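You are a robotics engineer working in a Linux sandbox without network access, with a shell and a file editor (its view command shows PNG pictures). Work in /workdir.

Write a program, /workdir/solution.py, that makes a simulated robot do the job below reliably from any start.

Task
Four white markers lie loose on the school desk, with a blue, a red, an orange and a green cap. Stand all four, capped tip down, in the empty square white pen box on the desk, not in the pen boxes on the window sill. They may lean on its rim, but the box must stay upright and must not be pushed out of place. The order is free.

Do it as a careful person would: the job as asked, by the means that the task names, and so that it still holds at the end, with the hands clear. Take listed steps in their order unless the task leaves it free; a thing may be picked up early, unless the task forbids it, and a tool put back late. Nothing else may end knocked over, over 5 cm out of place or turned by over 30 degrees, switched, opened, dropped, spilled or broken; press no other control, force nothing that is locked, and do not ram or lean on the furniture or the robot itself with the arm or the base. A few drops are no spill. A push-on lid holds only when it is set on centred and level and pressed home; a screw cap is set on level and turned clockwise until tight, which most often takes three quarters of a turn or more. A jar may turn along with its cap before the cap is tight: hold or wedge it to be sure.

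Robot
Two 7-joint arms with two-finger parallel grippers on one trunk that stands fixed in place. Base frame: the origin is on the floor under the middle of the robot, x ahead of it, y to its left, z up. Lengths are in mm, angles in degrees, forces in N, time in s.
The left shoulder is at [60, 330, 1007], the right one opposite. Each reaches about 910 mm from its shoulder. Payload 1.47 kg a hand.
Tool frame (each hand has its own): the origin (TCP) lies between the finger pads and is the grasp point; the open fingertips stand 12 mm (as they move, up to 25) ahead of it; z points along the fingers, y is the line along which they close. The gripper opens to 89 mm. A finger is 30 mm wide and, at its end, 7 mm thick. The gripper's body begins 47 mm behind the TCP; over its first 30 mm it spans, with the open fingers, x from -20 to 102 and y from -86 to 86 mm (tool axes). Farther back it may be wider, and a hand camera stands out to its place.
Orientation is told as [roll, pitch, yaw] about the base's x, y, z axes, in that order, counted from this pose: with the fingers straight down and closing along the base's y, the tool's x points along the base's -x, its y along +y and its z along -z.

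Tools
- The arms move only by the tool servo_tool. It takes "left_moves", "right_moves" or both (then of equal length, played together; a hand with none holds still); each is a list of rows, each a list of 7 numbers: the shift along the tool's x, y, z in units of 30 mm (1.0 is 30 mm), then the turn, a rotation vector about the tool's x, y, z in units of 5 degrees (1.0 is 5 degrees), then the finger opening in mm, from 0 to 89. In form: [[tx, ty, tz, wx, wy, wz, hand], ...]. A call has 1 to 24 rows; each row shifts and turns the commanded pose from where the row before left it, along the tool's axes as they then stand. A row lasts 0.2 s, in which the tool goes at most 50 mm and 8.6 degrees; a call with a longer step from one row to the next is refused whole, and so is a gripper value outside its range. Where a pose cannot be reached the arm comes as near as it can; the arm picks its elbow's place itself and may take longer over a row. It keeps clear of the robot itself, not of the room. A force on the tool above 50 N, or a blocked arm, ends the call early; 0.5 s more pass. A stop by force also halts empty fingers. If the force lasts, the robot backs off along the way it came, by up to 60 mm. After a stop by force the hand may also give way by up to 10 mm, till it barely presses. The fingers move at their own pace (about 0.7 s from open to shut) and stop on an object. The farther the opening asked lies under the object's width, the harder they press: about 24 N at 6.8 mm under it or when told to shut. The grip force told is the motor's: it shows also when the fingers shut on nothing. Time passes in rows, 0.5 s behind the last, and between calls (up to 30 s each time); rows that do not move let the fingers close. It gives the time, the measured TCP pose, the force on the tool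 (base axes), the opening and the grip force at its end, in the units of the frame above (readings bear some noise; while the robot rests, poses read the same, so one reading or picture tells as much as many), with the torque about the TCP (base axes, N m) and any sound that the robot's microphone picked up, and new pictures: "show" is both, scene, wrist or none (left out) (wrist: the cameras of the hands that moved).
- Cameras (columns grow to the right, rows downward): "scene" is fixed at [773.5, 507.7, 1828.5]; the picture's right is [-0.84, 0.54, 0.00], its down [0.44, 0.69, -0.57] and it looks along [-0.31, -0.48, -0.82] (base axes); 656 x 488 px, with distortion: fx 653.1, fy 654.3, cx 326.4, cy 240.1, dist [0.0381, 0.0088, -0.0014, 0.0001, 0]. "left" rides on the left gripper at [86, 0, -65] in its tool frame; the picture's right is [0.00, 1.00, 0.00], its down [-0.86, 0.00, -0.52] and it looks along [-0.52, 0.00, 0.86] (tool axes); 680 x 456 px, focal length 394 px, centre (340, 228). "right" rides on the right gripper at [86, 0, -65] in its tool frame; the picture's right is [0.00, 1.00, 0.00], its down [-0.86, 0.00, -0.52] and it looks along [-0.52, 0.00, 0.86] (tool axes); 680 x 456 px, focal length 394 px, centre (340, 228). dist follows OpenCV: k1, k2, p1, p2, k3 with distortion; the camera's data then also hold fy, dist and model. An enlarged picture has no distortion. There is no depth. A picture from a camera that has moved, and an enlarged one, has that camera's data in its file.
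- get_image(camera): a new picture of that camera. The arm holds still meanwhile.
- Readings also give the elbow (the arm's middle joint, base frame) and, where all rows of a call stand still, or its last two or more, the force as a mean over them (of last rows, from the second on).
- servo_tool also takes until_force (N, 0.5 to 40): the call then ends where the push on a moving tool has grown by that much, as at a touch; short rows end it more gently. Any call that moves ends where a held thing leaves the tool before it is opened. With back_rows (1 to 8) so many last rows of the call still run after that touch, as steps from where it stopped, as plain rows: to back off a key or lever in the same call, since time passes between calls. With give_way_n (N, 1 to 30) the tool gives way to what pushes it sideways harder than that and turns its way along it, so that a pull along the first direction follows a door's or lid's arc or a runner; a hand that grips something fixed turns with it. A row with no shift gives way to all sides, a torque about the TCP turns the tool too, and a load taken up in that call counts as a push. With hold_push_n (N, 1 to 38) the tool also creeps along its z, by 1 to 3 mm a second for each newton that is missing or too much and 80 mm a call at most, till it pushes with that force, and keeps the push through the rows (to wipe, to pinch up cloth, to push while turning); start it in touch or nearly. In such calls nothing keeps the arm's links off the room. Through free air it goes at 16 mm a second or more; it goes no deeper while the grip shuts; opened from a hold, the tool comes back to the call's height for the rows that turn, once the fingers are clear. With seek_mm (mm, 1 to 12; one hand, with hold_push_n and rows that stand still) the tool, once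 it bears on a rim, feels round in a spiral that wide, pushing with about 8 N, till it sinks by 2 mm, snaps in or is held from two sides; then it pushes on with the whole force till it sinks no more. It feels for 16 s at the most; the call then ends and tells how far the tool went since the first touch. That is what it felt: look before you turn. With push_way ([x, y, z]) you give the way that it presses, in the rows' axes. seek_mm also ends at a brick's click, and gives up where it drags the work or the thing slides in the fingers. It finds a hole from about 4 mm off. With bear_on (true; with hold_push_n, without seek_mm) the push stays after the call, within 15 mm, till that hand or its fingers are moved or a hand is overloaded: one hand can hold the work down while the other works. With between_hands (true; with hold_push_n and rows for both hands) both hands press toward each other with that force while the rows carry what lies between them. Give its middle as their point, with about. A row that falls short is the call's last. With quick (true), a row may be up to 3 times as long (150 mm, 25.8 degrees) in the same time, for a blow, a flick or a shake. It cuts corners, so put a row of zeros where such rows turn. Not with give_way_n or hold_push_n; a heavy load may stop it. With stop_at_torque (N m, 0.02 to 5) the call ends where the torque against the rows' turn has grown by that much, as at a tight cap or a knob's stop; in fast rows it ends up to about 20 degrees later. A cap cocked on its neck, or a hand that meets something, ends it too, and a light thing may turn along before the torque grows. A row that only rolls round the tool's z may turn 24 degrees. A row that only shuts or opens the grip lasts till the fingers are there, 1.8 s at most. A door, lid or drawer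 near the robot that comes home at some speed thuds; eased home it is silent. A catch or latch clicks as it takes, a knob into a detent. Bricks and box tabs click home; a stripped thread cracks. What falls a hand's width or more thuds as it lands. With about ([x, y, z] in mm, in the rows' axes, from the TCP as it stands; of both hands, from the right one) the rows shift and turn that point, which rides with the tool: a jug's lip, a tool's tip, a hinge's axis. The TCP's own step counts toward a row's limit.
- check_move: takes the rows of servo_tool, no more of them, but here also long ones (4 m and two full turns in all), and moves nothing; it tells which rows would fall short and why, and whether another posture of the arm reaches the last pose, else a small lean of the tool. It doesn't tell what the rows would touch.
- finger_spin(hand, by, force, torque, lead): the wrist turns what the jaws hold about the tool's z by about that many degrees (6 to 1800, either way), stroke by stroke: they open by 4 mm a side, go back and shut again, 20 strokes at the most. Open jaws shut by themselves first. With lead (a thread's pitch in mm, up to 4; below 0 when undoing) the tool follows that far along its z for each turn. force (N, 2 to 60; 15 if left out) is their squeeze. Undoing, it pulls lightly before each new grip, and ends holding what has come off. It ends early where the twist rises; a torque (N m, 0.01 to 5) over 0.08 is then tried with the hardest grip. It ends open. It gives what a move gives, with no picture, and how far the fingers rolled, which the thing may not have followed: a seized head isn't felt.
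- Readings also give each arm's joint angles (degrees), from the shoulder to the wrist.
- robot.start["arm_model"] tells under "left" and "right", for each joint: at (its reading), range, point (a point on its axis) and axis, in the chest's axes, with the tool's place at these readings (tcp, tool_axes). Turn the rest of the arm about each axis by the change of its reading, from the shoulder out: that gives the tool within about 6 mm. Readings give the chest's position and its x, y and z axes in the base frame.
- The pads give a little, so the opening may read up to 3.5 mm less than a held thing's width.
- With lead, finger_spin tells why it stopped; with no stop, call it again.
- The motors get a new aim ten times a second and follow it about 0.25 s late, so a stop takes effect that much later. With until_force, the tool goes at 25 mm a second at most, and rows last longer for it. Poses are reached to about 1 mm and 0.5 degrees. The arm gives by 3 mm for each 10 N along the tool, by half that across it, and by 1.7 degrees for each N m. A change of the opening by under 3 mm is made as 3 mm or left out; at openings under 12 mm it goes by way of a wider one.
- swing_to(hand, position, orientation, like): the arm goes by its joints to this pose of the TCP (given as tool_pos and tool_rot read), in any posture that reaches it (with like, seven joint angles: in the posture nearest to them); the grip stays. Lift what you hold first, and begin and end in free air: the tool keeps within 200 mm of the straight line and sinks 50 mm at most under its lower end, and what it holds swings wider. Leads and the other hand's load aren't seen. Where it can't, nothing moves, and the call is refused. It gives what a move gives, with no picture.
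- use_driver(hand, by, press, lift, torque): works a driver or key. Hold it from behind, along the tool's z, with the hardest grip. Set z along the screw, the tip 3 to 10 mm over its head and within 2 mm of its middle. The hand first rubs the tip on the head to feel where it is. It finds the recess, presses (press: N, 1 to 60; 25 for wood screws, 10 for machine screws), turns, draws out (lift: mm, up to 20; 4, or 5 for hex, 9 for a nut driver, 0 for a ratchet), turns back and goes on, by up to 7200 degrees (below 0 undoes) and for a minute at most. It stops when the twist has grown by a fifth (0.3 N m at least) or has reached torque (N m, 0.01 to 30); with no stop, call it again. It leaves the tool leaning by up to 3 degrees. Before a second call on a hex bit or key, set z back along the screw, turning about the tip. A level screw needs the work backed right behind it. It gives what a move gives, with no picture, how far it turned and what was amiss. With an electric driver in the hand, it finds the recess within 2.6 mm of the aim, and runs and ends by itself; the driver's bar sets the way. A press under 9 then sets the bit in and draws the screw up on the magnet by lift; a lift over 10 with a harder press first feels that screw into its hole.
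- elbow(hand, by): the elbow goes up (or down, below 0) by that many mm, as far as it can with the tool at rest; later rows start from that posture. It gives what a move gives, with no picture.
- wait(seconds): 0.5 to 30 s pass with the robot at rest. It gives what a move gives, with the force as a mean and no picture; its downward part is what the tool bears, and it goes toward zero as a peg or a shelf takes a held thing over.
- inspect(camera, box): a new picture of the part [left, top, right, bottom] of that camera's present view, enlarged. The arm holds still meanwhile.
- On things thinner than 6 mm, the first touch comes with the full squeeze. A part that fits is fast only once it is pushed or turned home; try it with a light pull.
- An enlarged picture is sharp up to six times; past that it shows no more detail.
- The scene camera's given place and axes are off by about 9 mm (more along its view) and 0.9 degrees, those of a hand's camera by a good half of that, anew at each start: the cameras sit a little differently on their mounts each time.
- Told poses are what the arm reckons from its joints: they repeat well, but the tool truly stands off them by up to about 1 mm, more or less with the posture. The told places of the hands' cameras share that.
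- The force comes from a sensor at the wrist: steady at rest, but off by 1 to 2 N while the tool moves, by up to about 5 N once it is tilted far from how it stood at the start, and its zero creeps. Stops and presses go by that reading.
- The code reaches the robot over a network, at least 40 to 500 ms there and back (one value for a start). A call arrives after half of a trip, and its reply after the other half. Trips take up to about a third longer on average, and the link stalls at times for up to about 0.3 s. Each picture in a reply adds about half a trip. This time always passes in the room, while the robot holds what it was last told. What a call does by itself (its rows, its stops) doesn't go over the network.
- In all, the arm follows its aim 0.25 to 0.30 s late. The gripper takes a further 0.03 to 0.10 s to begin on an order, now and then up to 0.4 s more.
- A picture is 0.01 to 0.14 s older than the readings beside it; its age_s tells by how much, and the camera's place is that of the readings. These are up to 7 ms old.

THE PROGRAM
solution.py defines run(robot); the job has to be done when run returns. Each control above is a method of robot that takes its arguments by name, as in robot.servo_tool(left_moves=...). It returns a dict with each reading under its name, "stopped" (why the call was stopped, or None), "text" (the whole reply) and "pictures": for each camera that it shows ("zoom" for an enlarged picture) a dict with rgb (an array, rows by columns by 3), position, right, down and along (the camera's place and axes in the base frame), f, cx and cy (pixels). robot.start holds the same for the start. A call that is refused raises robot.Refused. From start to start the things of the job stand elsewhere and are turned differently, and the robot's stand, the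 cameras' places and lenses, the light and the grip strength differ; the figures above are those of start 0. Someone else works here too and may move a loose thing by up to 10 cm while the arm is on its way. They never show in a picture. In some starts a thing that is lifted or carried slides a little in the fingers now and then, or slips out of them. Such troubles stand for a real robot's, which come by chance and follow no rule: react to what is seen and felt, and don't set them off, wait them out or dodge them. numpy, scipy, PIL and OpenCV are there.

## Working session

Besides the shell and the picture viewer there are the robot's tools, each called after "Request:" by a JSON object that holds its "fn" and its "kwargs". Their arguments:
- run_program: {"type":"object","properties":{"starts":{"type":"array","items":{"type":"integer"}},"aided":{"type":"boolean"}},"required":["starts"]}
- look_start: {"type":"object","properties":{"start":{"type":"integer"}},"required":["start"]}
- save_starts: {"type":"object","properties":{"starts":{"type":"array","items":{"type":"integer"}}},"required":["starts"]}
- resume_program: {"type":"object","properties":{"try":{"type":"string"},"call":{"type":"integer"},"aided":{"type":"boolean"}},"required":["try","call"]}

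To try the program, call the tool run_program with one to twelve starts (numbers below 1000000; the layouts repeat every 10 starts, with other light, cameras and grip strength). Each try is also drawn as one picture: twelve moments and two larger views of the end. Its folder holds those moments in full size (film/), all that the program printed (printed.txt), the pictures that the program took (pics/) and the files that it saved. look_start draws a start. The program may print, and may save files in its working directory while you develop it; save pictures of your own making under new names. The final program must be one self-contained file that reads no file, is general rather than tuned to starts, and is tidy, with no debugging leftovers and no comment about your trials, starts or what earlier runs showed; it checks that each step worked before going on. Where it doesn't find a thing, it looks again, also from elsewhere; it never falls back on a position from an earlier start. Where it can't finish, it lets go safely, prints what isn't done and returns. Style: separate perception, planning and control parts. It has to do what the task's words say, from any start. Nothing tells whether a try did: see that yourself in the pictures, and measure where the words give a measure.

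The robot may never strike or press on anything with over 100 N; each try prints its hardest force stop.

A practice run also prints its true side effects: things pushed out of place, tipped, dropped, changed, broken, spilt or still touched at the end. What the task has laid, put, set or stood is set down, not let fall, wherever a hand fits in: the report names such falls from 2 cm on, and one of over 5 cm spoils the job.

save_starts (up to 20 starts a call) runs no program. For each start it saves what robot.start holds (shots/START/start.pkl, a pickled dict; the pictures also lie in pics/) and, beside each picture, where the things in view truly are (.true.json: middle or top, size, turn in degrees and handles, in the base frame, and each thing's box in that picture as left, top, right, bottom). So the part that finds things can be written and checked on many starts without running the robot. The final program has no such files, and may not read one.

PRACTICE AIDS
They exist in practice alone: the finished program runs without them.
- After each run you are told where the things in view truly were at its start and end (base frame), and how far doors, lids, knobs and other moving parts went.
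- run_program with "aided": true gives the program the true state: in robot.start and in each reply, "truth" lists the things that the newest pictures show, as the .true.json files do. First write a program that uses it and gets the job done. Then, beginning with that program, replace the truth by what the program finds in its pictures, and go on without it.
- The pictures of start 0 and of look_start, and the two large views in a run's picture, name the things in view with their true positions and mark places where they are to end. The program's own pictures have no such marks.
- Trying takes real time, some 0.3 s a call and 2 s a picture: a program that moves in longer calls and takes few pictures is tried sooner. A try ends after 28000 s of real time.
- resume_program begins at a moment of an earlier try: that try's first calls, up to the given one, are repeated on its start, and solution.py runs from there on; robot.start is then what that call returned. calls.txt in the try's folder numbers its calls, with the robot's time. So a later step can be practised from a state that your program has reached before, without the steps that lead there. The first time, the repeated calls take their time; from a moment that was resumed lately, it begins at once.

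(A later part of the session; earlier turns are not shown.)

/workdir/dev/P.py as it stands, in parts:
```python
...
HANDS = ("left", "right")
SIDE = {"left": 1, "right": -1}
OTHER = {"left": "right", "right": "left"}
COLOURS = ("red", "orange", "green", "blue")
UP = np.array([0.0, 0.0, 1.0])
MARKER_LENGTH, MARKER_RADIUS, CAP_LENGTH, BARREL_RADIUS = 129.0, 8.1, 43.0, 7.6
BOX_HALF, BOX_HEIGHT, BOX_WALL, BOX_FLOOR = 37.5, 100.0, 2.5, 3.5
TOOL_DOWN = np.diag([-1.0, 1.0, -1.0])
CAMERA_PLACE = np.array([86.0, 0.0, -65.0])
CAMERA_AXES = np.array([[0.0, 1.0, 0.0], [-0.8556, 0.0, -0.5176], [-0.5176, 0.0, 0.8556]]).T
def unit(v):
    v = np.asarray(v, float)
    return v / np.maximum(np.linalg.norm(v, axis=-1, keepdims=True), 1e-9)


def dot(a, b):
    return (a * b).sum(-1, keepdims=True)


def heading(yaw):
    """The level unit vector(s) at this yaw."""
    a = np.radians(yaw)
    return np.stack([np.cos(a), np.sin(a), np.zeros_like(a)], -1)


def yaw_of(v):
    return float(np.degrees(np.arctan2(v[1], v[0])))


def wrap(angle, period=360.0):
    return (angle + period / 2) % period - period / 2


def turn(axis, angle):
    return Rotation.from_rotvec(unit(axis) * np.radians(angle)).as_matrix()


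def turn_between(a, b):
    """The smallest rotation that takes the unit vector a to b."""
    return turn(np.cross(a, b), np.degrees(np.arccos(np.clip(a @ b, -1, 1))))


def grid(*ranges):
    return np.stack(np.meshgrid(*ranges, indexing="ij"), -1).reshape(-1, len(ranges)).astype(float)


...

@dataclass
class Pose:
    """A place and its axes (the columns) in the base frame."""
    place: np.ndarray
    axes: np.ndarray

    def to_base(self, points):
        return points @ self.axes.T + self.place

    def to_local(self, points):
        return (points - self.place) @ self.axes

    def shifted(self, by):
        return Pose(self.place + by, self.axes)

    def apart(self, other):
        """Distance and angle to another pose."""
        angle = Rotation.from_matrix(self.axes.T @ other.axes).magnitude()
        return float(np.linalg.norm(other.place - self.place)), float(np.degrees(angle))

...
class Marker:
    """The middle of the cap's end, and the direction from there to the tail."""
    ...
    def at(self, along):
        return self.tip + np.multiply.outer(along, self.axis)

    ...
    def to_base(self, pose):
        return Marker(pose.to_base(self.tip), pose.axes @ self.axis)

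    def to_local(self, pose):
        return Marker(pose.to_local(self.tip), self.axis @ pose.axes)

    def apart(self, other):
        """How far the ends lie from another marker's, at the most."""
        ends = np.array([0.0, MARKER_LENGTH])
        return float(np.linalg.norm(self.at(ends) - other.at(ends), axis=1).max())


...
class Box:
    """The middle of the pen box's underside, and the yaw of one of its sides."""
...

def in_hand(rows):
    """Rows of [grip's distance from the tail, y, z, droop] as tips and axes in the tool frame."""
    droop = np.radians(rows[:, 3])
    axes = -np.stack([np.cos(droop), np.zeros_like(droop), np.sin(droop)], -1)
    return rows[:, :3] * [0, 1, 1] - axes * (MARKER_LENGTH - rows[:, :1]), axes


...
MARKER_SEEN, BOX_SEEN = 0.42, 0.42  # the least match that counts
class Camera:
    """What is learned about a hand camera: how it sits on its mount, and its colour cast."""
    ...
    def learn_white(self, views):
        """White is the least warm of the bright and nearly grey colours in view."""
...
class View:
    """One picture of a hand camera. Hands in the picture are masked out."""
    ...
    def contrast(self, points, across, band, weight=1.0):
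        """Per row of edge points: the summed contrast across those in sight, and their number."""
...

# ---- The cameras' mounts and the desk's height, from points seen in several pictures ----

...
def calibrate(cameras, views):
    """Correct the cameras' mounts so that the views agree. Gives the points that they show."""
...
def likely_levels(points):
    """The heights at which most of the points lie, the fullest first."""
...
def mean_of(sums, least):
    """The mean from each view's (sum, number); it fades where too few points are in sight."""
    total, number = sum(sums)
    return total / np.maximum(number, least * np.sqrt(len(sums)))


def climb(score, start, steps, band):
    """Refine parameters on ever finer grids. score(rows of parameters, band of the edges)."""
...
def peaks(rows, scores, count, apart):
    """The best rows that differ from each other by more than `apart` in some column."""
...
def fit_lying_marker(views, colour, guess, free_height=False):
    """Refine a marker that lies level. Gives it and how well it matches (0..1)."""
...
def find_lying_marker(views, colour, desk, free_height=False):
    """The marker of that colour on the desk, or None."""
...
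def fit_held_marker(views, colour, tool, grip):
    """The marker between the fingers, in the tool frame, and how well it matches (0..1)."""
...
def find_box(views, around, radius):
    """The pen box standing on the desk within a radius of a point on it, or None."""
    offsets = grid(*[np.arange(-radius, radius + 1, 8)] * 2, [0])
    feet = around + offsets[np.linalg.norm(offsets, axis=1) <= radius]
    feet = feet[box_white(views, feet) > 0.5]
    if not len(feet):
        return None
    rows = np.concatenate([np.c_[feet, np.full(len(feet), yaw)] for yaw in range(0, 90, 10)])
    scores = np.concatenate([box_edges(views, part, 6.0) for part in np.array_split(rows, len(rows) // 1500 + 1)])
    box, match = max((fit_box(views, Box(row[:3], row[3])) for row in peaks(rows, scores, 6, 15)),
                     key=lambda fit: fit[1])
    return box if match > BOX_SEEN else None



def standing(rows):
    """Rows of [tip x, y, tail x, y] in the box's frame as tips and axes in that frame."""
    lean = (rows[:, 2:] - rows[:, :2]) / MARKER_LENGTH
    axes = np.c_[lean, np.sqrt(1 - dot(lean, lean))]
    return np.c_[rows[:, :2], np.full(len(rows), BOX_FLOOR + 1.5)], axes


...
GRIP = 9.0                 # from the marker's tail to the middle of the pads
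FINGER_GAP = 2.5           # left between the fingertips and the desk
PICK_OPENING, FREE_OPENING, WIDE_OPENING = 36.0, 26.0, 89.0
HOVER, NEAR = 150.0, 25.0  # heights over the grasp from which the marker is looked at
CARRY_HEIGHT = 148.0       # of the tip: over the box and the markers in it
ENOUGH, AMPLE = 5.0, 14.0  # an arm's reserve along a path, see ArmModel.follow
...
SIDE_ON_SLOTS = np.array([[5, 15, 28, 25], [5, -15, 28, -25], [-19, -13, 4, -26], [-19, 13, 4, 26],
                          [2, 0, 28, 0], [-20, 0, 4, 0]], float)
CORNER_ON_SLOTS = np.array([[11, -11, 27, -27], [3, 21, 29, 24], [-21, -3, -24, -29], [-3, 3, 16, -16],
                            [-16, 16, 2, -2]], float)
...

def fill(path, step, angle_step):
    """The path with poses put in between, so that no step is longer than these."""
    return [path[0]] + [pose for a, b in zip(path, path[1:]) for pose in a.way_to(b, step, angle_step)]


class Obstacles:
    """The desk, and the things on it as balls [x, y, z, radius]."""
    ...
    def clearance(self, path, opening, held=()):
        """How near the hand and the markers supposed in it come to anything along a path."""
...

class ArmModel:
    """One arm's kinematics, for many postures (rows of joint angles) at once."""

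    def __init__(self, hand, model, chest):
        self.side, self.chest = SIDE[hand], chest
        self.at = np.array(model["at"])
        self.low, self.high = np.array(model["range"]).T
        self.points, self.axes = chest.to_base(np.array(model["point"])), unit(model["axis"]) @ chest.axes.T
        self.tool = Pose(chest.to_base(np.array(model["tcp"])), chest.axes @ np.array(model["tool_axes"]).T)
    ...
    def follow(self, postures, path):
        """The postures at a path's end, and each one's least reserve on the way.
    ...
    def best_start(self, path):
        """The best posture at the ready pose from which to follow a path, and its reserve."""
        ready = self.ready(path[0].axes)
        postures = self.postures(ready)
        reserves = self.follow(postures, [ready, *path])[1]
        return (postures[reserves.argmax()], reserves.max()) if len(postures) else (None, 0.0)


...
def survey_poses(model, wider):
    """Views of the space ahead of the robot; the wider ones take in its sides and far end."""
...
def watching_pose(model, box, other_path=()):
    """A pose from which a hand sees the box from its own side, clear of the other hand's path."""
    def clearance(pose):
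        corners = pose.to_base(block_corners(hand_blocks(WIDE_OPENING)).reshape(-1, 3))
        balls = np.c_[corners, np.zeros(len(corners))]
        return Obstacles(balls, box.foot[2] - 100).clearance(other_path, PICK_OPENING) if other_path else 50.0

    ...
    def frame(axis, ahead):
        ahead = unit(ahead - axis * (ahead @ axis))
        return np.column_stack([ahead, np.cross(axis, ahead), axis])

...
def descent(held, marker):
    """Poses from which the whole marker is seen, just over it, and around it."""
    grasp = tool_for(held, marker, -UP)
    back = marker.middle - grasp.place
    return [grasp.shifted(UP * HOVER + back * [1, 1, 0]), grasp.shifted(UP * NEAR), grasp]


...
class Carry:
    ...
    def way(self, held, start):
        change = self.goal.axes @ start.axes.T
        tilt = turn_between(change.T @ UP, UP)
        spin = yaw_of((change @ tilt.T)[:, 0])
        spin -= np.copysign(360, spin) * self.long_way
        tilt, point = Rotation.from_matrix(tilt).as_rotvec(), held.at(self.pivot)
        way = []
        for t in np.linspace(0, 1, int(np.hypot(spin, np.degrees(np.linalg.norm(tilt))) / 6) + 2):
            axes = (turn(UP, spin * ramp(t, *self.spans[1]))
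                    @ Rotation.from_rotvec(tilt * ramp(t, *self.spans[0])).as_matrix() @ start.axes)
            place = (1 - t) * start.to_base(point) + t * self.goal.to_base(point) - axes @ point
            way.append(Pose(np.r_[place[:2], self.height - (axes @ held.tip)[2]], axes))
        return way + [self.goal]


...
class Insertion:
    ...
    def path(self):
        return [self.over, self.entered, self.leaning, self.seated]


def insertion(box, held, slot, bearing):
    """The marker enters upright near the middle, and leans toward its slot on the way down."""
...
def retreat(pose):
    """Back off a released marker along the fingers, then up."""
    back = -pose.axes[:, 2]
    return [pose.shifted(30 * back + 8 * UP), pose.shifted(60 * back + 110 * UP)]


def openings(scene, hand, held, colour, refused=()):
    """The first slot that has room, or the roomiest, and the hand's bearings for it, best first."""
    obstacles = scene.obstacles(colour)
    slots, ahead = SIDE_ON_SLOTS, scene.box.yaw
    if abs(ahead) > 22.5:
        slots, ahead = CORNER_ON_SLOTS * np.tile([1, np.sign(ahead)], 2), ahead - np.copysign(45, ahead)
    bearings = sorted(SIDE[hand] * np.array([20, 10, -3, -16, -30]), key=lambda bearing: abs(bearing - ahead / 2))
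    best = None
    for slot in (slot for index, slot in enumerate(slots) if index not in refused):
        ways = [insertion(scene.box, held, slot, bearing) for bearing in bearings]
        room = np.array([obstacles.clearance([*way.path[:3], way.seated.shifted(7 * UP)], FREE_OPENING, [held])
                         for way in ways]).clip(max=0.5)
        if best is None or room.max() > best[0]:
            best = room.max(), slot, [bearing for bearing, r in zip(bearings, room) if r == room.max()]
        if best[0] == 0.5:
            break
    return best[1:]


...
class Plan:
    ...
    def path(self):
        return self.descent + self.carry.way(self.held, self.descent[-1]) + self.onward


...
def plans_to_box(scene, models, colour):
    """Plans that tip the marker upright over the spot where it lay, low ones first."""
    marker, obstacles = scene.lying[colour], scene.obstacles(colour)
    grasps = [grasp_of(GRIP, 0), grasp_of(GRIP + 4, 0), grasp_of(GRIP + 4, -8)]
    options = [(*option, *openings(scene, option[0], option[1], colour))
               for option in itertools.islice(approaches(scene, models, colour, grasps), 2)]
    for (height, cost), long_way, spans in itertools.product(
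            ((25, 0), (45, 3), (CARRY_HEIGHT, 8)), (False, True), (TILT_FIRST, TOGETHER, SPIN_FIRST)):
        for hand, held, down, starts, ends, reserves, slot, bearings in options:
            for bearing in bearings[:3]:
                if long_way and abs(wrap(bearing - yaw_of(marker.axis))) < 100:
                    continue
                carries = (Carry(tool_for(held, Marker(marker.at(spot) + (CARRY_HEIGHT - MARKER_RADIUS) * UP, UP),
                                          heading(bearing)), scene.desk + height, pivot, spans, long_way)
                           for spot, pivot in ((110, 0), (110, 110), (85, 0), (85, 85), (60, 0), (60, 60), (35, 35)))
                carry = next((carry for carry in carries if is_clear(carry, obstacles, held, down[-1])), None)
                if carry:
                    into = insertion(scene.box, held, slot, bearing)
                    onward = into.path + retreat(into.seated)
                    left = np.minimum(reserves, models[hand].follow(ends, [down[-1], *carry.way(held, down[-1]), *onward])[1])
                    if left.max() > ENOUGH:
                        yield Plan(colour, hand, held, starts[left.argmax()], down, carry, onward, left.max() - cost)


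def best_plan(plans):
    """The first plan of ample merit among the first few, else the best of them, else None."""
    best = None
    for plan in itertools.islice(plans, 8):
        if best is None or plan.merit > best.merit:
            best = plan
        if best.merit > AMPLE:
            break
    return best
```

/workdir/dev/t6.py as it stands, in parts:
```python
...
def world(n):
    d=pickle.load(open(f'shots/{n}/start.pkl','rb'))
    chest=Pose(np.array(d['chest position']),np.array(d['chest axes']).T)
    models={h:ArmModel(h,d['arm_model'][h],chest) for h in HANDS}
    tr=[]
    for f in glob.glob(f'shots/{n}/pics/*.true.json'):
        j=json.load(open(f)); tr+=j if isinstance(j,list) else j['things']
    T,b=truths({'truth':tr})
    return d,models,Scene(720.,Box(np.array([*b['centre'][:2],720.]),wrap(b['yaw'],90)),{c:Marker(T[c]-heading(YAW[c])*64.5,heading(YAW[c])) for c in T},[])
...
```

```bash
cd /workdir; for s in 2 4 7 13; do grep -B2 "as was asked" runs/004_start$s/trace.txt | grep " go " | sed 's/q \[[^]]*\]//; s/stopped in row \([0-9]*\).*/STOP \1/' | cut -c1-130; done | head -70; grep -h -m1 -o "stopped in row.*" runs/004_start2/trace.txt; head -c 1500 runs/004_start2/calls.txt
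```

```text
right go [612.2  -3.8 751. ] err [-0.7 -0.8 -1.1] 0.2  F [0.2, -0.2, 0.2] gap 36.0 0.1 t 24.6 None
right go [612.2  -3.8 739. ] err [ 0.2 -0.2  5.5] 0.1  F [0.1, 0.0, 0.8] gap 36.4 0.1 t 26.2 STOP 4
right go [786.8   4.5 870.9] err [0.1 0.1 0.1] 0.2  F [-0.5, 0.3, -0.5] gap 16.0 28.3 t 37.1 None
right go [781.    2.2 840.5] err [1.1 0.4 6.7] 0.2  F [-0.6, 0.5, 0.5] gap 16.0 27.8 t 39.8 STOP 11
right go [612.2 -71.8 751. ] err [-0.3  0.7 -0.3] 0.5  F [0.1, 0.3, 0.1] gap 36.0 0.1 t 52.1 None
right go [612.2 -71.8 739. ] err [0.2 0.9 5.6] 0.4  F [-0.1, 0.3, 0.2] gap 36.0 0.2 t 53.6 STOP 4
right go [784.8 -50.5 871.2] err [-0.3 -0.3 -0. ] 0.4  F [-0.4, -0.1, -0.6] gap 16.0 27.9 t 64.4 None
right go [779.1 -47.7 840.9] err [ 1.1 -0.7  8.2] 0.1  F [-0.3, 0.2, 0.3] gap 16.0 28.3 t 66.9 STOP 10
right go [ 613.8 -183.3  751. ] err [-0.1 -0.3 -0.5] 0.5  F [0.2, -0.6, -0.4] gap 36.0 0.1 t 80.5 None
right go [ 613.8 -183.3  739. ] err [-0.3  0.1  5.7] 0.4  F [-0.5, 0.1, 0.3] gap 36.0 0.0 t 82.0 STOP 4
right go [761.1 -50.1 869.8] err [-0.4  0.5 -0.7] 0.3  F [-0.7, 0.2, -0.2] gap 16.0 28.1 t 93.3 None
right go [755.4 -46.7 839.5] err [ 1.6 -0.3  7. ] 0.4  F [-0.3, 0.1, 0.7] gap 16.0 28.2 t 96.0 STOP 11
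left go [590.9 140.4 751. ] err [-0.9  0.5 -0.3] 0.4  F [0.1, -0.1, 0.3] gap 35.6 0.1 t 112.0 None
left go [590.9 140.4 739. ] err [0.1 0.7 5.8] 0.3  F [0.2, -0.1, 0.4] gap 35.6 0.1 t 113.4 STOP 4
left go [762.2   6.7 870.5] err [-0.6  0.2  0.6] 0.3  F [0.5, -0.2, 0.0] gap 16.0 28.1 t 125.1 None
left go [756.4   3.7 840.2] err [ 2.1  0.6 10. ] 0.3  F [0.8, -0.5, 0.6] gap 16.0 27.9 t 127.5 STOP 9
left go [612.2  46.2 751. ] err [-0.3  0.4 -1.2] 0.2  F [-0.4, 0.2, 0.0] gap 35.3 0.0 t 27.8 None
left go [612.2  46.2 739. ] err [ 0.6 -0.6  5. ] 0.2  F [0.1, 0.4, 0.6] gap 35.7 0.0 t 29.3 STOP 4
left go [743.   24.3 871. ] err [0.1 0.7 0.2] 0.4  F [0.5, -0.3, 0.6] gap 16.1 27.8 t 42.0 None
left go [737.1  26.4 840.6] err [ 0.3 -0.8  6.1] 0.3  F [0.9, -0.1, 1.7] gap 16.1 27.6 t 44.9 STOP 11
right go [612.2 -21.8 751. ] err [-0.5  0.6 -0.1] 0.2  F [0.0, 0.1, 0.2] gap 36.0 0.0 t 61.3 None
right go [612.2 -21.8 739. ] err [-0.5  0.1  5.2] 0.2  F [0.0, -0.4, 0.8] gap 36.0 0.0 t 62.9 STOP 4
right go [701.3 -23.8 868.7] err [-0.6 -0.4 -0.9] 0.3  F [-0.1, 0.9, 0.6] gap 16.1 27.8 t 74.6 None
right go [698.8 -18.  838.4] err [ 1.2 -1.2  5.1] 0.2  F [0.3, 0.9, 1.9] gap 16.1 28.1 t 77.5 STOP 11
right go [ 613.8 -133.3  751. ] err [-0.   3.   2.9] 0.5  F [0.1, 2.9, 4.1] gap 36.4 2.1 t 90.8 None
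right go [ 613.8 -133.3  739. ] err [ 0.3 -1.8  5.5] 0.3  F [-0.2, 0.0, 0.9] gap 36.0 0.1 t 92.5 STOP 5
right go [683.3  -9.8 868.5] err [0.3 0.5 1.1] 0.2  F [0.3, 0.7, 0.1] gap 16.1 27.4 t 104.5 None
right go [681.2  -3.6 838.2] err [ 0.7 -2.2  6.9] 0.1  F [-0.1, 0.7, 1.4] gap 16.1 28.0 t 107.1 STOP 10
left go [590.9 190.4 751. ] err [-0.4 -0.1  0. ] 0.2  F [0.0, 0.1, 0.3] gap 36.4 0.0 t 123.8 None
left go [590.9 190.4 739. ] err [ 0.2 -0.1  5.1] 0.4  F [-0.5, 0.6, 0.6] gap 36.4 0.0 t 125.4 STOP 5
left go [726.1  43.5 870.3] err [0.2 0.5 1.2] 0.5  F [0.7, -0.3, 0.6] gap 16.1 28.0 t 138.7 None
left go [719.7  45.  840. ] err [ 1.9 -0.1  7.7] 0.2  F [0.8, -0.4, 1.2] gap 16.1 28.3 t 141.4 STOP 11
left go [612.2  46.2 751. ] err [ 1.3 -1.   0.6] 0.4  F [-0.3, 0.1, 0.5] gap 35.3 0.2 t 26.8 None
left go [612.2  46.2 739. ] err [-0.9  1.   5.5] 0.2  F [-0.1, 0.0, 0.8] gap 35.3 0.0 t 28.3 STOP 5
left go [717.3  49.6 869.5] err [ 0.3  0.  -0.6] 0.1  F [-3.4, 2.7, 0.0] gap 16.0 27.5 t 40.4 None
left go [711.6  46.9 839.1] err [ 1.5 -0.1  6.3] 0.2  F [-3.5, 2.9, 1.0] gap 16.0 28.0 t 43.3 STOP 11
right go [612.2 -21.8 751. ] err [-0.2  0.6 -0.2] 0.3  F [-0.3, 0.4, 0.5] gap 36.0 0.1 t 60.6 None
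right go [612.2 -21.8 739. ] err [1.4 0.4 6. ] 0.3  F [-0.1, 0.2, 0.9] gap 36.4 0.1 t 62.2 STOP 4
right go [716.7  -3.6 871.2] err [ 0.3 -1.4 -1.4] 0.2  F [1.4, 1.2, -0.5] gap 16.0 28.0 t 73.2 None
right go [710.9  -1.1 840.9] err [ 1.2 -0.5  8.9] 0.2  F [2.0, 1.6, 0.8] gap 16.0 27.7 t 75.6 STOP 9
right go [ 613.8 -133.3  751. ] err [-0.1 -0.3 -0.4] 0.3  F [-0.7, 0.6, 0.4] gap 36.0 0.0 t 88.3 None
right go [ 613.8 -133.3  739. ] err [ 0.1 -0.7  5.8] 0.2  F [0.0, 0.1, 0.4] gap 36.0 0.0 t 89.8 STOP 4
right go [692.6  -6.  869.8] err [-0.  -1.1 -0.7] 0.3  F [1.6, 2.0, -0.3] gap 16.0 28.2 t 101.0 None
right go [686.8  -2.9 839.5] err [ 2.1 -1.3  7.9] 0.3  F [2.0, 1.4, 0.7] gap 16.0 27.7 t 103.7 STOP 10
left go [590.9 190.4 751. ] err [-0.8  0.3 -0.6] 0.2  F [0.2, 0.2, 0.1] gap 35.6 0.1 t 121.5 None
left go [590.9 190.4 739. ] err [0.5 0.4 5.8] 0.2  F [-0.3, 0.2, 1.1] gap 35.6 0.0 t 123.0 STOP 4
left go [693.   51.1 870.8] err [ 0.2 -0.7  0. ] 0.3  F [-2.8, 3.0, -0.1] gap 16.0 27.8 t 136.4 None
left go [687.3  47.8 840.5] err [1.9 1.2 6.6] 0.3  F [-2.6, 2.9, 0.4] gap 16.0 27.8 t 139.1 STOP 11
left go [612.2  46.2 751. ] err [ 0.4 -0.4  0.5] 0.3  F [0.1, 0.1, 0.4] gap 35.6 0.1 t 25.9 None
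left go [612.2  46.2 739. ] err [-0.1  0.5  5.2] 0.2  F [-0.1, 0.3, 0.5] gap 36.0 0.1 t 27.5 STOP 5
left go [750.9  60.2 870.2] err [-0.3 -0.3 -0.2] 0.2  F [0.2, -0.2, -0.7] gap 16.0 27.7 t 39.6 None
left go [745.   62.2 839.9] err [ 0.5 -0.9  6.7] 0.4  F [0.3, -0.1, -0.1] gap 16.0 27.9 t 42.5 STOP 11
right go [612.2 -21.8 751. ] err [0.1 0.5 0. ] 0.2  F [0.2, 0.2, -0.2] gap 35.6 0.1 t 58.1 None
right go [612.2 -21.8 739. ] err [ 0.3 -0.3  5.5] 0.2  F [-0.2, -0.3, 0.7] gap 35.6 0.1 t 59.7 STOP 5
right go [708.3  12.2 869.4] err [-0.6 -0.4  1.1] 0.1  F [-0.1, -1.1, 0.2] gap 16.0 27.8 t 71.7 None
right go [705.8  18.  839.1] err [ 0.9 -1.3  7.5] 0.3  F [0.1, -0.7, 1.2] gap 16.0 28.3 t 74.4 STOP 11
right go [ 613.8 -133.3  751. ] err [0.4 0.1 0. ] 0.3  F [0.0, -0.1, 0.2] gap 36.0 0.0 t 86.9 None
right go [ 613.8 -133.3  739. ] err [0.6 0.3 5.6] 0.2  F [-0.5, -0.1, 0.7] gap 36.0 0.9 t 88.6 STOP 5
right go [692.1  27.3 869.4] err [-0.6 -0.1 -0.6] 0.4  F [0.2, -1.4, 0.0] gap 16.0 28.1 t 99.8 None
right go [690.   33.5 839.1] err [ 0.2 -0.9  7. ] 0.2  F [0.2, -1.1, 1.1] gap 16.0 28.3 t 102.5 STOP 11
left go [590.9 191.4 751. ] err [-0.2  0.   0.3] 0.2  F [0.1, -0.4, -0.3] gap 35.6 0.0 t 119.4 None
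left go [590.9 191.4 739. ] err [-0.1  0.   5.3] 0.3  F [-0.3, -0.1, 0.4] gap 35.6 0.1 t 121.1 STOP 5
left go [734.5  78.6 870.6] err [-0.   0.4 -0.4] 0.2  F [0.1, -0.5, -0.7] gap 16.0 28.0 t 134.0 None
left go [728.1  80.2 840.3] err [ 2.  -0.1  6.4] 0.5  F [0.3, -0.4, -0.1] gap 16.0 28.0 t 136.8 STOP 11
stopped in row 4 (right hand): the force on the tool changed by as much as was asked; the commanded pose now lies on the row's line, as far along as the tool got
1 2.4 s servo_tool
2 2.5 s get_image
3 4.2 s servo_tool
4 4.2 s get_image
5 7.0 s servo_tool
6 7.1 s get_image
7 9.8 s servo_tool
8 9.8 s get_image
9 12.7 s servo_tool
10 12.7 s get_image
11 16.1 s servo_tool
12 16.1 s get_image
13 18.7 s servo_tool
14 18.8 s get_image
15 19.6 s servo_tool
16 19.6 s get_image
17 22.1 s servo_tool
18 22.1 s get_image
19 23.3 s servo_tool
20 24.6 s servo_tool
21 26.2 s servo_tool
22 26.9 s servo_tool
23 28.1 s servo_tool
24 28.9 s servo_tool
25 29.0 s get_image
26 30.1 s servo_tool
27 30.2 s get_image
28 31.4 s servo_tool
29 31.5 s get_image
30 34.7 s servo_tool
31 34.7 s get_image
32 34.9 s get_image
33 37.1 s servo_tool
34 39.8 s servo_tool
35 39.8 s get_image
36 40.9 s servo_tool
37 41.6 s servo_tool
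38 42.6 s servo_tool
39 43.9 s servo_tool
40 44.0 s get_image
41 47.0 s servo_tool
42 47.8 s servo_tool
43 47.8 s get_image
44 49.7 s servo_tool
45 49.7 s get_image
46 50.9 s servo_tool
47 52.1 s servo_tool
48 53.6 s servo_tool
49 54.4 s servo_tool
50 55.7 s servo_tool
51 56.5 s servo_tool
52 56.6 s get_image
53 57.6 s servo_tool
54 57.7 s get_image
55 58.9 s servo_tool
56 59.0 s get_image
57 62.0 s servo_tool
58 62.0 s get_image
59 62.1 s get_image
60 64.4 s servo_tool
61 66.9 s servo_tool
62 67.0 s get_image
63 68.0 s servo_tool
64 68.8 s servo_tool
65 70.4 s servo_tool
66 71.5 s servo_tool
67 71.6 s get_image
68 74.8 s servo_tool
69 75.6 s servo_tool
70 75.6 s get_image
71 78.0 s servo_tool
72 78.1 s get_image
73 79.3 s servo_tool
74 80.5 s s
```

```bash
cd /workdir; cat >> src/b_perc.py <<'E'


def standing_match(views, box, rows, band):
    """0..1 for each supposed marker in the box: the contrast along its sides and round its tail."""
    tips, axes = standing(rows)
    tips, axes = tips[:, None], axes[:, None]
    spine = tips + axes * np.linspace(70, MARKER_LENGTH - 4, 9)[:, None]
    circle = heading(np.arange(0.0, 360.0, 36.0))
    radial = unit(circle - axes * dot(circle, axes))
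    tail, pose = tips + axes * MARKER_LENGTH, box.pose
    sums = [[], [], []]
    for view in views:
        eye = pose.to_local(view.pose.place)
        at_rim = spine + (eye - spine) * (BOX_HEIGHT - spine[..., 2:]) / (eye - spine)[..., 2:]
        shown = (spine[..., 2] > BOX_HEIGHT + 4) | (np.abs(at_rim[..., :2]).max(-1) < BOX_HALF - 5)
        side = unit(np.cross(axes, eye - tail))
        for part, (middle, out, weight) in zip(sums, ((spine, side, shown), (spine, -side, shown), (tail, radial, 1))):
            part.append(view.contrast(pose.to_base(middle + out * BARREL_RADIUS), out @ pose.axes.T, band, weight))
    return np.prod([mean_of(part, 4) for part in sums], axis=0) ** (1 / 3)


def find_standing_markers(views, box):
    """The markers that stand in the box, in its frame, each with how well it matches, best first."""
    rows = grid(*[np.arange(-24, 25, 16)] * 2, *[np.arange(-42, 43, 3)] * 2)
    rows = rows[np.abs(rows[:, :2] + (rows[:, 2:] - rows[:, :2]) * 0.76).max(1) < BOX_HALF - MARKER_RADIUS + 2]
    scores = standing_match(views, box, rows, 2.0)
    found = []
    for row in peaks(rows, scores, 7, [np.inf, np.inf, 9, 9]):
        row = climb(lambda rows, band: standing_match(views, box, rows, band), row, [4, 4, 1.5, 1.5], 2.0)
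        tips, axes = standing(row[None])
        found.append((Marker(tips[0], axes[0]), float(standing_match(views, box, row[None], 1.0)[0])))
    return sorted(found, key=lambda fit: -fit[1])
E
python3 - <<'E'
s=open('src/c_plan.py').read()
s=s.replace("HOVER, NEAR = 150.0, 25.0  # heights over the grasp from which the marker is looked at","NEAR = 25.0                # over the grasp, where the fingertips are still clear of the marker")
s=s.replace("CARRY_HEIGHT = 148.0","CARRY_HEIGHT = 155.0")
s=s.replace('''    back = marker.middle - grasp.place
    return [grasp.shifted(UP * HOVER + back * [1, 1, 0]), grasp.shifted(UP * NEAR), grasp]''','''    hover = marker.at(95.0) - grasp.axes @ (CAMERA_PLACE + 270 * CAMERA_AXES[:, 2])
    hover[2] = max(hover[2], grasp.place[2] + 130)
    return [Pose(hover, grasp.axes), grasp.shifted(UP * NEAR), grasp]''')
s=s.replace("np.linalg.norm(tilt))) / 6) + 2","np.linalg.norm(tilt))) / 5) + 2")
a=s.index("def openings("); b=s.index("@dataclass\nclass Plan")
s=s[:a]+'''def choose_slot(scene, hand, held, colour, refused=()):
    """The first slot that has room, else the roomiest, and the hand's bearings for it, best first."""
    slots, ahead = SIDE_ON_SLOTS, scene.box.yaw
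    if abs(ahead) > 22.5:
        slots, ahead = CORNER_ON_SLOTS * np.tile([1, np.sign(ahead)], 2), ahead - np.copysign(45, ahead)
    bearings = sorted(SIDE[hand] * np.array([20, 10, -3, -16, -30]), key=lambda bearing: abs(bearing - ahead / 2))
    obstacles, best = scene.obstacles(colour), None
    for slot in (slot for slot in slots if tuple(slot) not in refused):
        ways = [insertion(scene.box, held, slot, bearing) for bearing in bearings]
        room = np.array([obstacles.clearance([*way.path[:3], way.seated.shifted(7 * UP)], FREE_OPENING, [held])
                         for way in ways]).clip(max=0.5)
        if best is None or room.max() > best[0]:
            best = room.max(), slot, [bearing for bearing, r in zip(bearings, room) if r == room.max()]
        if best[0] == 0.5:
            break
    return best[1:]


'''+s[b:]
s=s.replace("*openings(","*choose_slot(")
a=s.index("def best_plan(")
s=s[:a]+'''def by_merit(plans):
    """Plans of ample merit as they come; the others once enough have gathered, the best first."""
    waiting = []
    for plan in plans:
        waiting = sorted([*waiting, plan], key=lambda plan: plan.merit)
        if plan.merit > AMPLE or len(waiting) >= 8:
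            yield waiting.pop()
    yield from reversed(waiting)
'''
open('src/c_plan.py','w').write(s)
E
cat > src/d_ctrl.py <<'E'


# ======================================================================================
# Control
# ======================================================================================

TOUCH = 3.5    # N
ATTEMPTS = 16  # at fetching a marker, for all four together


class Trouble(Exception):
    """A step did not work."""


class Arms:
    """The robot's two hands: their moves along paths of poses, their fingers and their cameras."""

    def __init__(self, robot):
        self.robot, self.readings = robot, robot.start
        chest = Pose(np.array(robot.start["chest position"]), np.array(robot.start["chest axes"]).T)
        self.models = {hand: ArmModel(hand, robot.start["arm_model"][hand], chest) for hand in HANDS}
        self.cameras = {hand: Camera() for hand in HANDS}
        self.openings = dict.fromkeys(HANDS, WIDE_OPENING)

    def pose(self, hand):
        turned = Rotation.from_euler("xyz", self.readings[f"{hand}_tool_rot"], degrees=True)
        return Pose(np.array(self.readings[f"{hand}_tool_pos"]), turned.as_matrix() @ TOOL_DOWN)

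    def gap(self, hand):
        return self.readings[f"{hand}_finger_gap"]

    def holds(self, hand):
        return self.openings[hand] == 0 and self.gap(hand) > MARKER_RADIUS

    def view(self, hand, reply=None):
        picture = (reply or self.robot.get_image(camera=hand))["pictures"][hand]
        return View(picture, self.cameras[hand], [(self.pose(h), self.gap(h)) for h in HANDS])

    def reserve(self, hand, path):
        """The arm's reserve along a path from where it is now."""
        posture = np.array([self.readings[f"{hand}_joint angles"]])
        return self.models[hand].follow(posture, [self.pose(hand), *path])[1][0]

    def reaches(self, hand, path):
        """Whether the robot itself finds a path in reach."""
        picks = np.unique(np.r_[np.linspace(0, len(path) - 1, 24).round().astype(int)])
        rows = self._rows(hand, [self.pose(hand), *[path[i] for i in picks]])
        return "fall short" not in self.robot.check_move(**{f"{hand}_moves": rows})["text"]

    def _rows(self, hand, path):
        return [[*(a.to_local(b.place) / 30).tolist(),
                 *(Rotation.from_matrix(a.axes.T @ b.axes).as_rotvec(degrees=True) / 5).tolist(),
                 self.openings[hand]] for a, b in zip(path, path[1:])]

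    def _servo(self, hand, path, **guard):
        """Run a path of short steps. Gives the reason if it was stopped."""
        rows = self._rows(hand, path)
        for first in range(0, len(rows), 24):
            self.readings = self.robot.servo_tool(**{f"{hand}_moves": rows[first:first + 24]}, **guard)
            if self.openings[hand] == 0 and not self.holds(hand):
                raise Trouble("the marker is no longer between the fingers")
            if self.readings["stopped"]:
                return self.readings["stopped"]
        return None

    def move(self, hand, path, step=40.0, exactly=True):
        stopped = self._servo(hand, fill([self.pose(hand), *path], step, 8))
        distance, angle = self.pose(hand).apart(path[-1])
        if exactly and (distance > 8 or angle > 4):
            raise Trouble(f"the {hand} hand did not get where it should: {stopped or 'out of reach'}")

    def feel(self, hand, goal, step):
        """Go toward a pose until the hand meets something. Tells whether it did.

        A stop far from the goal may be the sensor's noise, so it counts when it comes again.
        """
        for _ in range(6):
            before = self.pose(hand)
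            if not self._servo(hand, fill([before, goal], step, 2), until_force=TOUCH):
                return False
            if self.pose(hand).apart(before)[0] < 3 or self.pose(hand).apart(goal)[0] < 16 and step < 4:
                break
        return True

    def set_fingers(self, hand, opening):
        self.openings[hand] = opening
        self._servo(hand, [self.pose(hand)] * 3)

    def park(self, hand):
        """Lift the empty hand clear of the desk and draw it back toward the body."""
        here, model = self.pose(hand), self.models[hand]
        ready = model.ready(turn_between(here.axes[:, 2], -UP) @ here.axes)
        if here.apart(ready)[0] > 10:
            self.openings[hand] = max(self.openings[hand], FREE_OPENING)
            raised = here.shifted(UP * max(0.0, ready.place[2] - 140 - here.place[2]))
            self.move(hand, [raised, ready], exactly=False)

    def get_ready(self, hand, path, posture=None):
        """Take a posture at the ready pose from which to follow a path. Tells whether it worked."""
        self.park(hand)
        self.openings[hand] = WIDE_OPENING
        ready = self.models[hand].ready(path[0].axes)
        if self.reserve(hand, [ready, *path]) > AMPLE and self.reaches(hand, [ready, *path]):
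            self.move(hand, [ready])
            return True
        if posture is None:
            posture = self.models[hand].best_start(path)[0]
        angles = Rotation.from_matrix(ready.axes @ TOOL_DOWN).as_euler("xyz", degrees=True)
        try:
            self.readings = self.robot.swing_to(hand=hand, position=ready.place.tolist(),
                                                orientation=angles.tolist(), like=posture.tolist())
        except self.robot.Refused:
            return False
        return self.reaches(hand, path)

    def views_from(self, hand, poses):
        """Pictures from those of the poses that the hand gets to."""
        views = []
        if self.get_ready(hand, poses):
            for pose in poses:
                self.move(hand, [pose], exactly=False)
                views.append(self.view(hand))
        return views


class Job:
    """The steps of the job, each checked before the next."""

    def __init__(self, robot):
        self.arms = Arms(robot)
        self.scene, self.plan = None, None
        self.to_do = list(COLOURS)

    # ---- Looking ----

    def survey(self, wider):
        views = []
        for hand in HANDS:
            self.arms.park(OTHER[hand])
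            views += self.arms.views_from(hand, survey_poses(self.arms.models[hand], wider))
        self.arms.park(HANDS[-1])
        return views

    def watch(self, hand, other_path=()):
        """Bring a hand to where it sees the box."""
        pose = watching_pose(self.arms.models[hand], self.scene.box, other_path)
        if pose is None:
            raise Trouble(f"the {hand} hand cannot reach a view of the box")
        distance, angle = self.arms.pose(hand).apart(pose)
        if distance > 20 or angle > 5:
            if not self.arms.get_ready(hand, [pose]):
                raise Trouble(f"the {hand} hand cannot reach a view of the box")
            self.arms.move(hand, [pose])

    def box_views(self):
        """The box as seen from both sides."""
        for hand in HANDS:
            self.watch(hand)
        return [self.arms.view(hand) for hand in HANDS]

    def look_round(self):
        """Find the desk's height, the markers and the box, and learn the cameras on the way."""
        arms = self.arms
        views = [arms.view(hand, arms.robot.start) for hand in HANDS]
        for wider in (False, True):
            views += self.survey(wider)
            self.scene = read_scene(arms.cameras.values(), views)
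            if self.scene:
                views += self.box_views()
                self.scene = read_scene(arms.cameras.values(), views) or self.scene
                if len(self.scene.lying) == len(COLOURS):
                    return
        if self.scene is None:
            raise Trouble("the markers and the pen box were not found")

    def locate_box(self, views):
        old = self.scene.box
        box = find_box(views, old.foot, 130)
        if box is None:
            raise Trouble("the pen box is not to be seen")
        self.scene.box = Box(box.foot, old.yaw + wrap(box.yaw - old.yaw, 90))

    def look_again(self):
        """After trouble: where are the box and the markers that are still to do?"""
        scene, views = self.scene, []
        for wider in (False, True):
            views += self.survey(wider)
            found = {colour: find_lying_marker(views, colour, scene.desk) for colour in self.to_do}
            scene.lying = {colour: marker for colour, marker in found.items() if marker}
            if len(scene.lying) == len(self.to_do):
                break
        self.locate_box(views)

    # ---- Handling a marker ----

    def prepare(self):
        """Choose the next marker and a plan for it, and get both hands ready."""
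        scene, arms = self.scene, self.arms
        colours = sorted(scene.lying, key=lambda colour: np.linalg.norm(scene.lying[colour].middle - scene.box.foot))
        for colour in colours:
            for plan in itertools.islice(by_merit(plans_to_box(scene, arms.models, colour)), 4):
                if arms.get_ready(plan.hand, plan.path, plan.posture):
                    self.watch(OTHER[plan.hand], plan.path)
                    return plan
        raise Trouble("no marker can be taken where it lies")

    def grasp(self, plan):
        """Go down to the marker, making sure on the way that it still lies there, and take hold."""
        scene, arms, hand, colour = self.scene, self.arms, plan.hand, plan.colour

        def seen_near(expected, tolerance):
            marker, match = fit_lying_marker([arms.view(hand)], colour, expected)
            if match < MARKER_SEEN or marker.apart(expected) > tolerance:
                raise Trouble(f"the {colour} marker does not lie where it was seen")
            return marker

        arms.openings[hand] = PICK_OPENING
        arms.move(hand, plan.descent[:1])
        box = scene.box
        self.locate_box([arms.view(OTHER[hand])])
        if np.linalg.norm(scene.box.foot - box.foot) > 8:
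            raise Trouble("the pen box does not stand where it was seen")
        marker = seen_near(scene.lying[colour], 8)
        _, near, grasp = descent(plan.held, marker)
        arms.move(hand, [near], step=25)
        seen_near(marker, 6)
        arms.feel(hand, grasp.shifted(4 * UP), 6) or arms.feel(hand, grasp.shifted(-10 * UP), 2.5)
        if abs(arms.pose(hand).place[2] + FINGER_GAP - grasp.place[2]) > 5:
            raise Trouble(f"the fingers did not meet the desk beside the {colour} marker")
        arms.move(hand, [arms.pose(hand).shifted((FINGER_GAP + 0.5) * UP)])
        try:
            arms.set_fingers(hand, 0.0)
            if abs(arms.gap(hand) - 2 * MARKER_RADIUS) > 4:
                raise Trouble(f"the fingers did not close on the {colour} marker alone")
            seen_near(plan.held.to_base(arms.pose(hand)), 7)
        except Trouble:
            arms.set_fingers(hand, PICK_OPENING)
            raise

    def aim(self, plan, refused):
        """Look at the held marker and the box, and correct until it hangs upright over a slot."""
        scene, arms, hand = self.scene, self.arms, plan.hand
        for _ in range(5):
            views = [arms.view(OTHER[hand]), arms.view(hand)]
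            self.locate_box(views[:1])
            held, match = fit_held_marker(views, plan.colour, arms.pose(hand), GRIP)
            if match < MARKER_SEEN:
                raise Trouble(f"the {plan.colour} marker is not to be seen in the hand")
            slot, bearings = choose_slot(scene, hand, held, plan.colour, refused)
            present = yaw_of(arms.pose(hand).axes[:, 1]) - 90
            ways = (insertion(scene.box, held, slot, bearing)
                    for bearing in sorted(bearings, key=lambda bearing: abs(bearing - present)))
            into = next((way for way in ways if arms.reserve(hand, way.path) > 0), None)
            if into is None:
                raise Trouble("the box is out of reach as the marker is held")
            if held.to_base(arms.pose(hand)).apart(held.to_base(into.over)) < 12:
                return slot, into
            arms.move(hand, [into.over], step=20)
        raise Trouble(f"the {plan.colour} marker does not come to rest over the box")

    def insert(self, plan):
        """Lower the marker until it stands on the box's floor, let go and draw back."""
        arms, hand, refused = self.arms, plan.hand, []
        for _ in range(3):
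            slot, into = self.aim(plan, refused)
            arms.move(hand, [into.over])
            touched = (arms.feel(hand, into.entered, 8) or arms.feel(hand, into.leaning, 8)
                       or arms.feel(hand, into.seated.shifted(-12 * UP), 2.5))
            if touched and arms.pose(hand).place[2] < into.seated.place[2] + 12:
                arms.set_fingers(hand, FREE_OPENING)
                arms.move(hand, retreat(arms.pose(hand)), step=20)
                return into.marker
            here = arms.pose(hand)
            arms.move(hand, [here.shifted(UP * (into.over.place[2] - here.place[2])), into.over], step=15)
            refused.append(tuple(slot))
        raise Trouble(f"the {plan.colour} marker did not go down to the box's floor")

    def put_back(self, plan):
        """Carry the held marker back the way it came and set it down where it lay."""
        arms, hand, grasp = self.arms, plan.hand, plan.descent[-1]
        way = plan.carry.way(plan.held, grasp)
        nearest = min(range(len(way)), key=lambda i: arms.pose(hand).apart(way[i])[0])
        arms.move(hand, way[nearest::-1], step=25, exactly=False)
        arms.feel(hand, grasp.shifted(-10 * UP), 2.5)
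        arms.set_fingers(hand, PICK_OPENING)

    def next_marker(self):
        scene, arms = self.scene, self.arms
        plan = self.plan = self.prepare()
        self.grasp(plan)
        arms.move(plan.hand, plan.carry.way(plan.held, arms.pose(plan.hand)) + plan.onward[:1], step=30)
        marker = self.insert(plan)
        views = self.box_views()
        self.locate_box(views)
        DEBUG("standing", [(m.at(129.).round().tolist()[:2], round(q, 2)) for m, q in find_standing_markers(views, scene.box)])
        scene.standing.append(marker)
        del scene.lying[plan.colour]
        self.to_do.remove(plan.colour)

    def let_go(self):
        """Set down what is held and draw both hands back."""
        if self.plan and self.arms.holds(self.plan.hand):
            try:
                self.put_back(self.plan)
            except Trouble as trouble:
                print(f"While putting a marker back: {trouble}.")
        for hand in HANDS:
            self.arms.park(hand)

    def run(self):
        self.look_round()
        for _ in range(ATTEMPTS):
            if not self.scene.lying:
                break
            try:
                self.next_marker()
            except Trouble as trouble:
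                print(f"Looking again: {trouble}.")
                self.let_go()
                self.look_again()


def run(robot):
    job = Job(robot)
    try:
        job.run()
    except (Trouble, robot.Refused) as trouble:
        print(f"Giving up: {trouble}.")
    job.let_go()
    if job.to_do:
        print(f"Not done: the {', '.join(job.to_do)} marker(s) are not known to stand in the pen box.")
    else:
        print("All four markers stand cap down in the pen box.")
E
python3 - <<'E'
s=open('src/c_plan.py').read()
a=s.index("@dataclass\nclass Scene"); b=s.index("def fill(")
s=s[:a]+s[b:]
s=s.replace('''class ArmModel:''','''def obstacles_in(scene, but):
    """The box and all markers but one."""
    box = scene.box.pose
    markers = [marker for colour, marker in scene.lying.items() if colour != but]
    markers += [marker.to_base(box) for marker in scene.standing]
    wall = grid([BOX_HALF - 1], np.linspace(1 - BOX_HALF, BOX_HALF - 1, 8), np.linspace(9, BOX_HEIGHT - 1, 10))
    balls = [np.c_[box.to_base(wall @ turn(UP, yaw)), np.ones(len(wall))] for yaw in (0, 90, 180, 270)]
    stations = np.linspace(6, MARKER_LENGTH - 6, 16)
    balls += [np.c_[marker.at(stations), np.full(len(stations), MARKER_RADIUS)] for marker in markers]
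    return Obstacles(np.concatenate(balls), scene.desk)


class ArmModel:''')
s=s.replace("scene.obstacles(colour)","obstacles_in(scene, colour)")
open('src/c_plan.py','w').write(s)
s=open('src/a_head.py').read()
s=s.replace('''def in_hand(rows):''','''@dataclass
class Scene:
    """The desk's height, the box, the markers outside it by colour, and those in it in its frame."""
    desk: float
    box: Box
    lying: dict
    standing: list


def in_hand(rows):''')
open('src/a_head.py','w').write(s)
s=open('src/b_perc.py').read()
s+='''

def read_scene(cameras, views):
    """The scene as first seen, or None if the views show no marker or no box."""
    for camera in cameras:
        camera.learn_white([view for view in views if view.camera is camera])
    for level in likely_levels(calibrate(list(cameras), views)):
        found = {colour: find_lying_marker(views, colour, level, free_height=True) for colour in COLOURS}
        found = {colour: marker for colour, marker in found.items() if marker}
        if found:
            middle = np.median([marker.middle for marker in found.values()], axis=0) - MARKER_RADIUS * UP
            box = find_box(views, middle, 450)
            if box:
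                lying = {colour: Marker(np.r_[marker.tip[:2], middle[2] + MARKER_RADIUS], marker.axis)
                         for colour, marker in found.items()}
                return Scene(middle[2], Box(box.foot, wrap(box.yaw, 90)), lying, [])
    return None
'''
open('src/b_perc.py','w').write(s)
E
cat > dev/wrap.py <<'E'


# ---- dev wrapper ----
import pickle, builtins, time, traceback
_T = open('trace.txt', 'w'); _LOG = []; _R = {}
def DEBUG(*a): builtins.print(*a, file=_T, flush=True)
def print(*a): DEBUG('PRINT', *a); builtins.print(f"[{_R['last'].get('time_s')}]", *a)
class _Robot:
    def __init__(s, r): s._r = r; s.start = r.start; s.Refused = r.Refused; _R['last'] = r.start; s.n = 0; _LOG.append(('start', {}, r.start, r.start, []))
    def __getattr__(s, name):
        def call(**k):
            st = [f.name for f in traceback.extract_stack()[:-1]]; st = st[len(st) - st[::-1].index('run'):]
            try: r = getattr(s._r, name)(**k)
            except s.Refused as e: DEBUG('REFUSED', name, e); raise
            s.n += 1
            if 'time_s' in r: _R['last'] = r
            _LOG.append((name, k, r, _R['last'], st))
            h = k.get('hand') or k.get('camera') or ('left' if 'left_moves' in k else 'right')
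            t = f"{s.n} {'/'.join(x for x in st if not x.startswith(('_', '<')))} {name[:5]} {h}"
            if name == 'check_move': t += ' ' + r['text'][:200]
            elif h + '_tool_pos' in r:
                t += f" t{r['time_s']} p{r[h+'_tool_pos']} r{r[h+'_tool_rot']} q{[round(a) for a in r[h+'_joint angles']]} g{r[h+'_finger_gap']} F{r[h+'_ft_force']} {(r['stopped'] or '')[:70]}"
            DEBUG(t); return r
        return call
_run = run
def run(robot):
    try: _run(_Robot(robot))
    finally: pickle.dump(_LOG, open('log.pkl', 'wb'))
E
cat > build.sh <<'E'
#!/bin/sh
cd /workdir
cat src/a_head.py src/b_perc.py src/c_plan.py src/d_ctrl.py > dev/P.py
if [ "$1" = dev ]; then cat dev/P.py dev/wrap.py > solution.py; else cp dev/P.py solution.py; fi
python3 -m py_compile solution.py && wc -l solution.py
E
chmod +x build.sh; ./build.sh dev; python3 -m pyflakes dev/P.py 2>&1 | head
```

```text
1314 solution.py
python3.13: No module named pyflakes
```

Request:
{"fn": "run_program", "kwargs": {"starts": [0,4], "aided": true}}

```text
start 0: the program ran to its end; ended at 824 s after 481 calls; force stops 0; side effects: none; picture: runs/007_start0/film.png
truly, at the start (base frame, mm): marker middle [537.0, 85.0, 728.0], turned -4.0 degrees; white pen box middle [628.0, -8.0, 770.0], turned 91.0 degrees; marker middle [507.0, 2.0, 728.0], turned -6.0 degrees; marker middle [507.0, -66.0, 728.0], turned -6.0 degrees; marker middle [509.0, -192.0, 728.0], turned 9.0 degrees; pink paper middle [630.0, -380.0, 732.0], its own corners [[488.0, -283.0, 732.0], [492.0, -483.0, 732.0], [772.0, -478.0, 732.0], [768.0, -278.0, 732.0]], 100% lying open; pink folder middle [625.0, -380.0, 726.0], turned -88.0 degrees; twine reel middle [692.0, -215.0, 736.0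], turned -86.0 degrees
truly, at the end (base frame, mm): marker middle [629.0, -29.0, 788.0], turned -1.0 degrees; white pen box middle [629.0, -8.0, 770.0], turned 91.0 degrees; marker middle [647.0, 15.0, 789.0], turned -2.0 degrees; marker middle [648.0, -30.0, 788.0], turned 2.0 degrees; marker middle [509.0, -192.0, 728.0], turned 9.0 degrees; pink paper middle [630.0, -380.0, 732.0], its own corners [[488.0, -283.0, 732.0], [492.0, -483.0, 732.0], [772.0, -478.0, 732.0], [768.0, -278.0, 732.0]], 100% lying open; pink folder middle [625.0, -380.0, 726.0], turned -88.0 degrees; twine reel middle [692.0, -215.0, 736.0], turned -86.0 degrees
truly, parts that move: lamp shade turns from -50 (shut) to 50 (open) degrees: 0 at the start, 0 to 0 on the way, 0 at the end; clear bead case lid turns from 0 (shut) to 105 (open) degrees: -0 at the start, -0 to -0 on the way, -0 at the end
[120.5] Looking again: the blue marker does not lie where it was seen.
[173.3] Looking again: the blue marker does not lie where it was seen.
[219.6] Looking again: the blue marker does not lie where it was seen.
[326.6] Looking again: the blue marker does not lie where it was seen.
[373.4] Looking again: the blue marker does not lie where it was seen.
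[429.2] Looking again: the blue marker does not lie where it was seen.
[483.3] Looking again: the blue marker does not lie where it was seen.
[536.7] Looking again: the blue marker does not lie where it was seen.
[653.9] Looking again: the green marker does not lie where it was seen.
[691.4] Looking again: the green marker does not lie where it was seen.
[727.7] Looking again: the green marker does not lie where it was seen.
[764.4] Looking again: the green marker does not lie where it was seen.
[801.3] Looking again: the green marker does not lie where it was seen.
[824.3] Not done: the green marker(s) are not known to stand in the pen box.

start 4: the program ran to its end; ended at 287 s after 142 calls; force stops 0; side effects: none; picture: runs/007_start4/film.png
truly, at the start (base frame, mm): marker middle [587.0, 135.0, 728.0], turned -4.0 degrees; white pen box middle [714.0, 15.0, 770.0], turned -133.0 degrees; marker middle [557.0, 52.0, 728.0], turned -6.0 degrees; marker middle [557.0, -16.0, 728.0], turned -6.0 degrees; marker middle [559.0, -142.0, 728.0], turned 9.0 degrees; pink paper middle [680.0, -330.0, 732.0], its own corners [[538.0, -233.0, 732.0], [542.0, -433.0, 732.0], [822.0, -428.0, 732.0], [818.0, -228.0, 732.0]], 100% lying open; pink folder middle [675.0, -330.0, 726.0], turned -88.0 degrees; twine reel middle [742.0, -165.0, 736.0], turned -86.0 degrees
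truly, at the end (base frame, mm): marker middle [712.0, 44.0, 789.0], turned -3.0 degrees; white pen box middle [716.0, 14.0, 770.0], turned -133.0 degrees; marker middle [715.0, -11.0, 788.0], turned -1.0 degrees; marker middle [745.0, 17.0, 788.0], turned 3.0 degrees; marker middle [717.0, 18.0, 786.0], turned 2.0 degrees; pink paper middle [680.0, -330.0, 732.0], its own corners [[538.0, -233.0, 732.0], [542.0, -433.0, 732.0], [822.0, -428.0, 732.0], [818.0, -228.0, 732.0]], 100% lying open; pink folder middle [675.0, -330.0, 726.0], turned -88.0 degrees
truly, parts that move: lamp shade turns from -50 (shut) to 50 (open) degrees: 0 at the start, 0 to 0 on the way, 0 at the end; clear bead case lid turns from 0 (shut) to 105 (open) degrees: -0 at the start, -0 to -0 on the way, -0 at the end
[286.9] All four markers stand cap down in the pen box.
```

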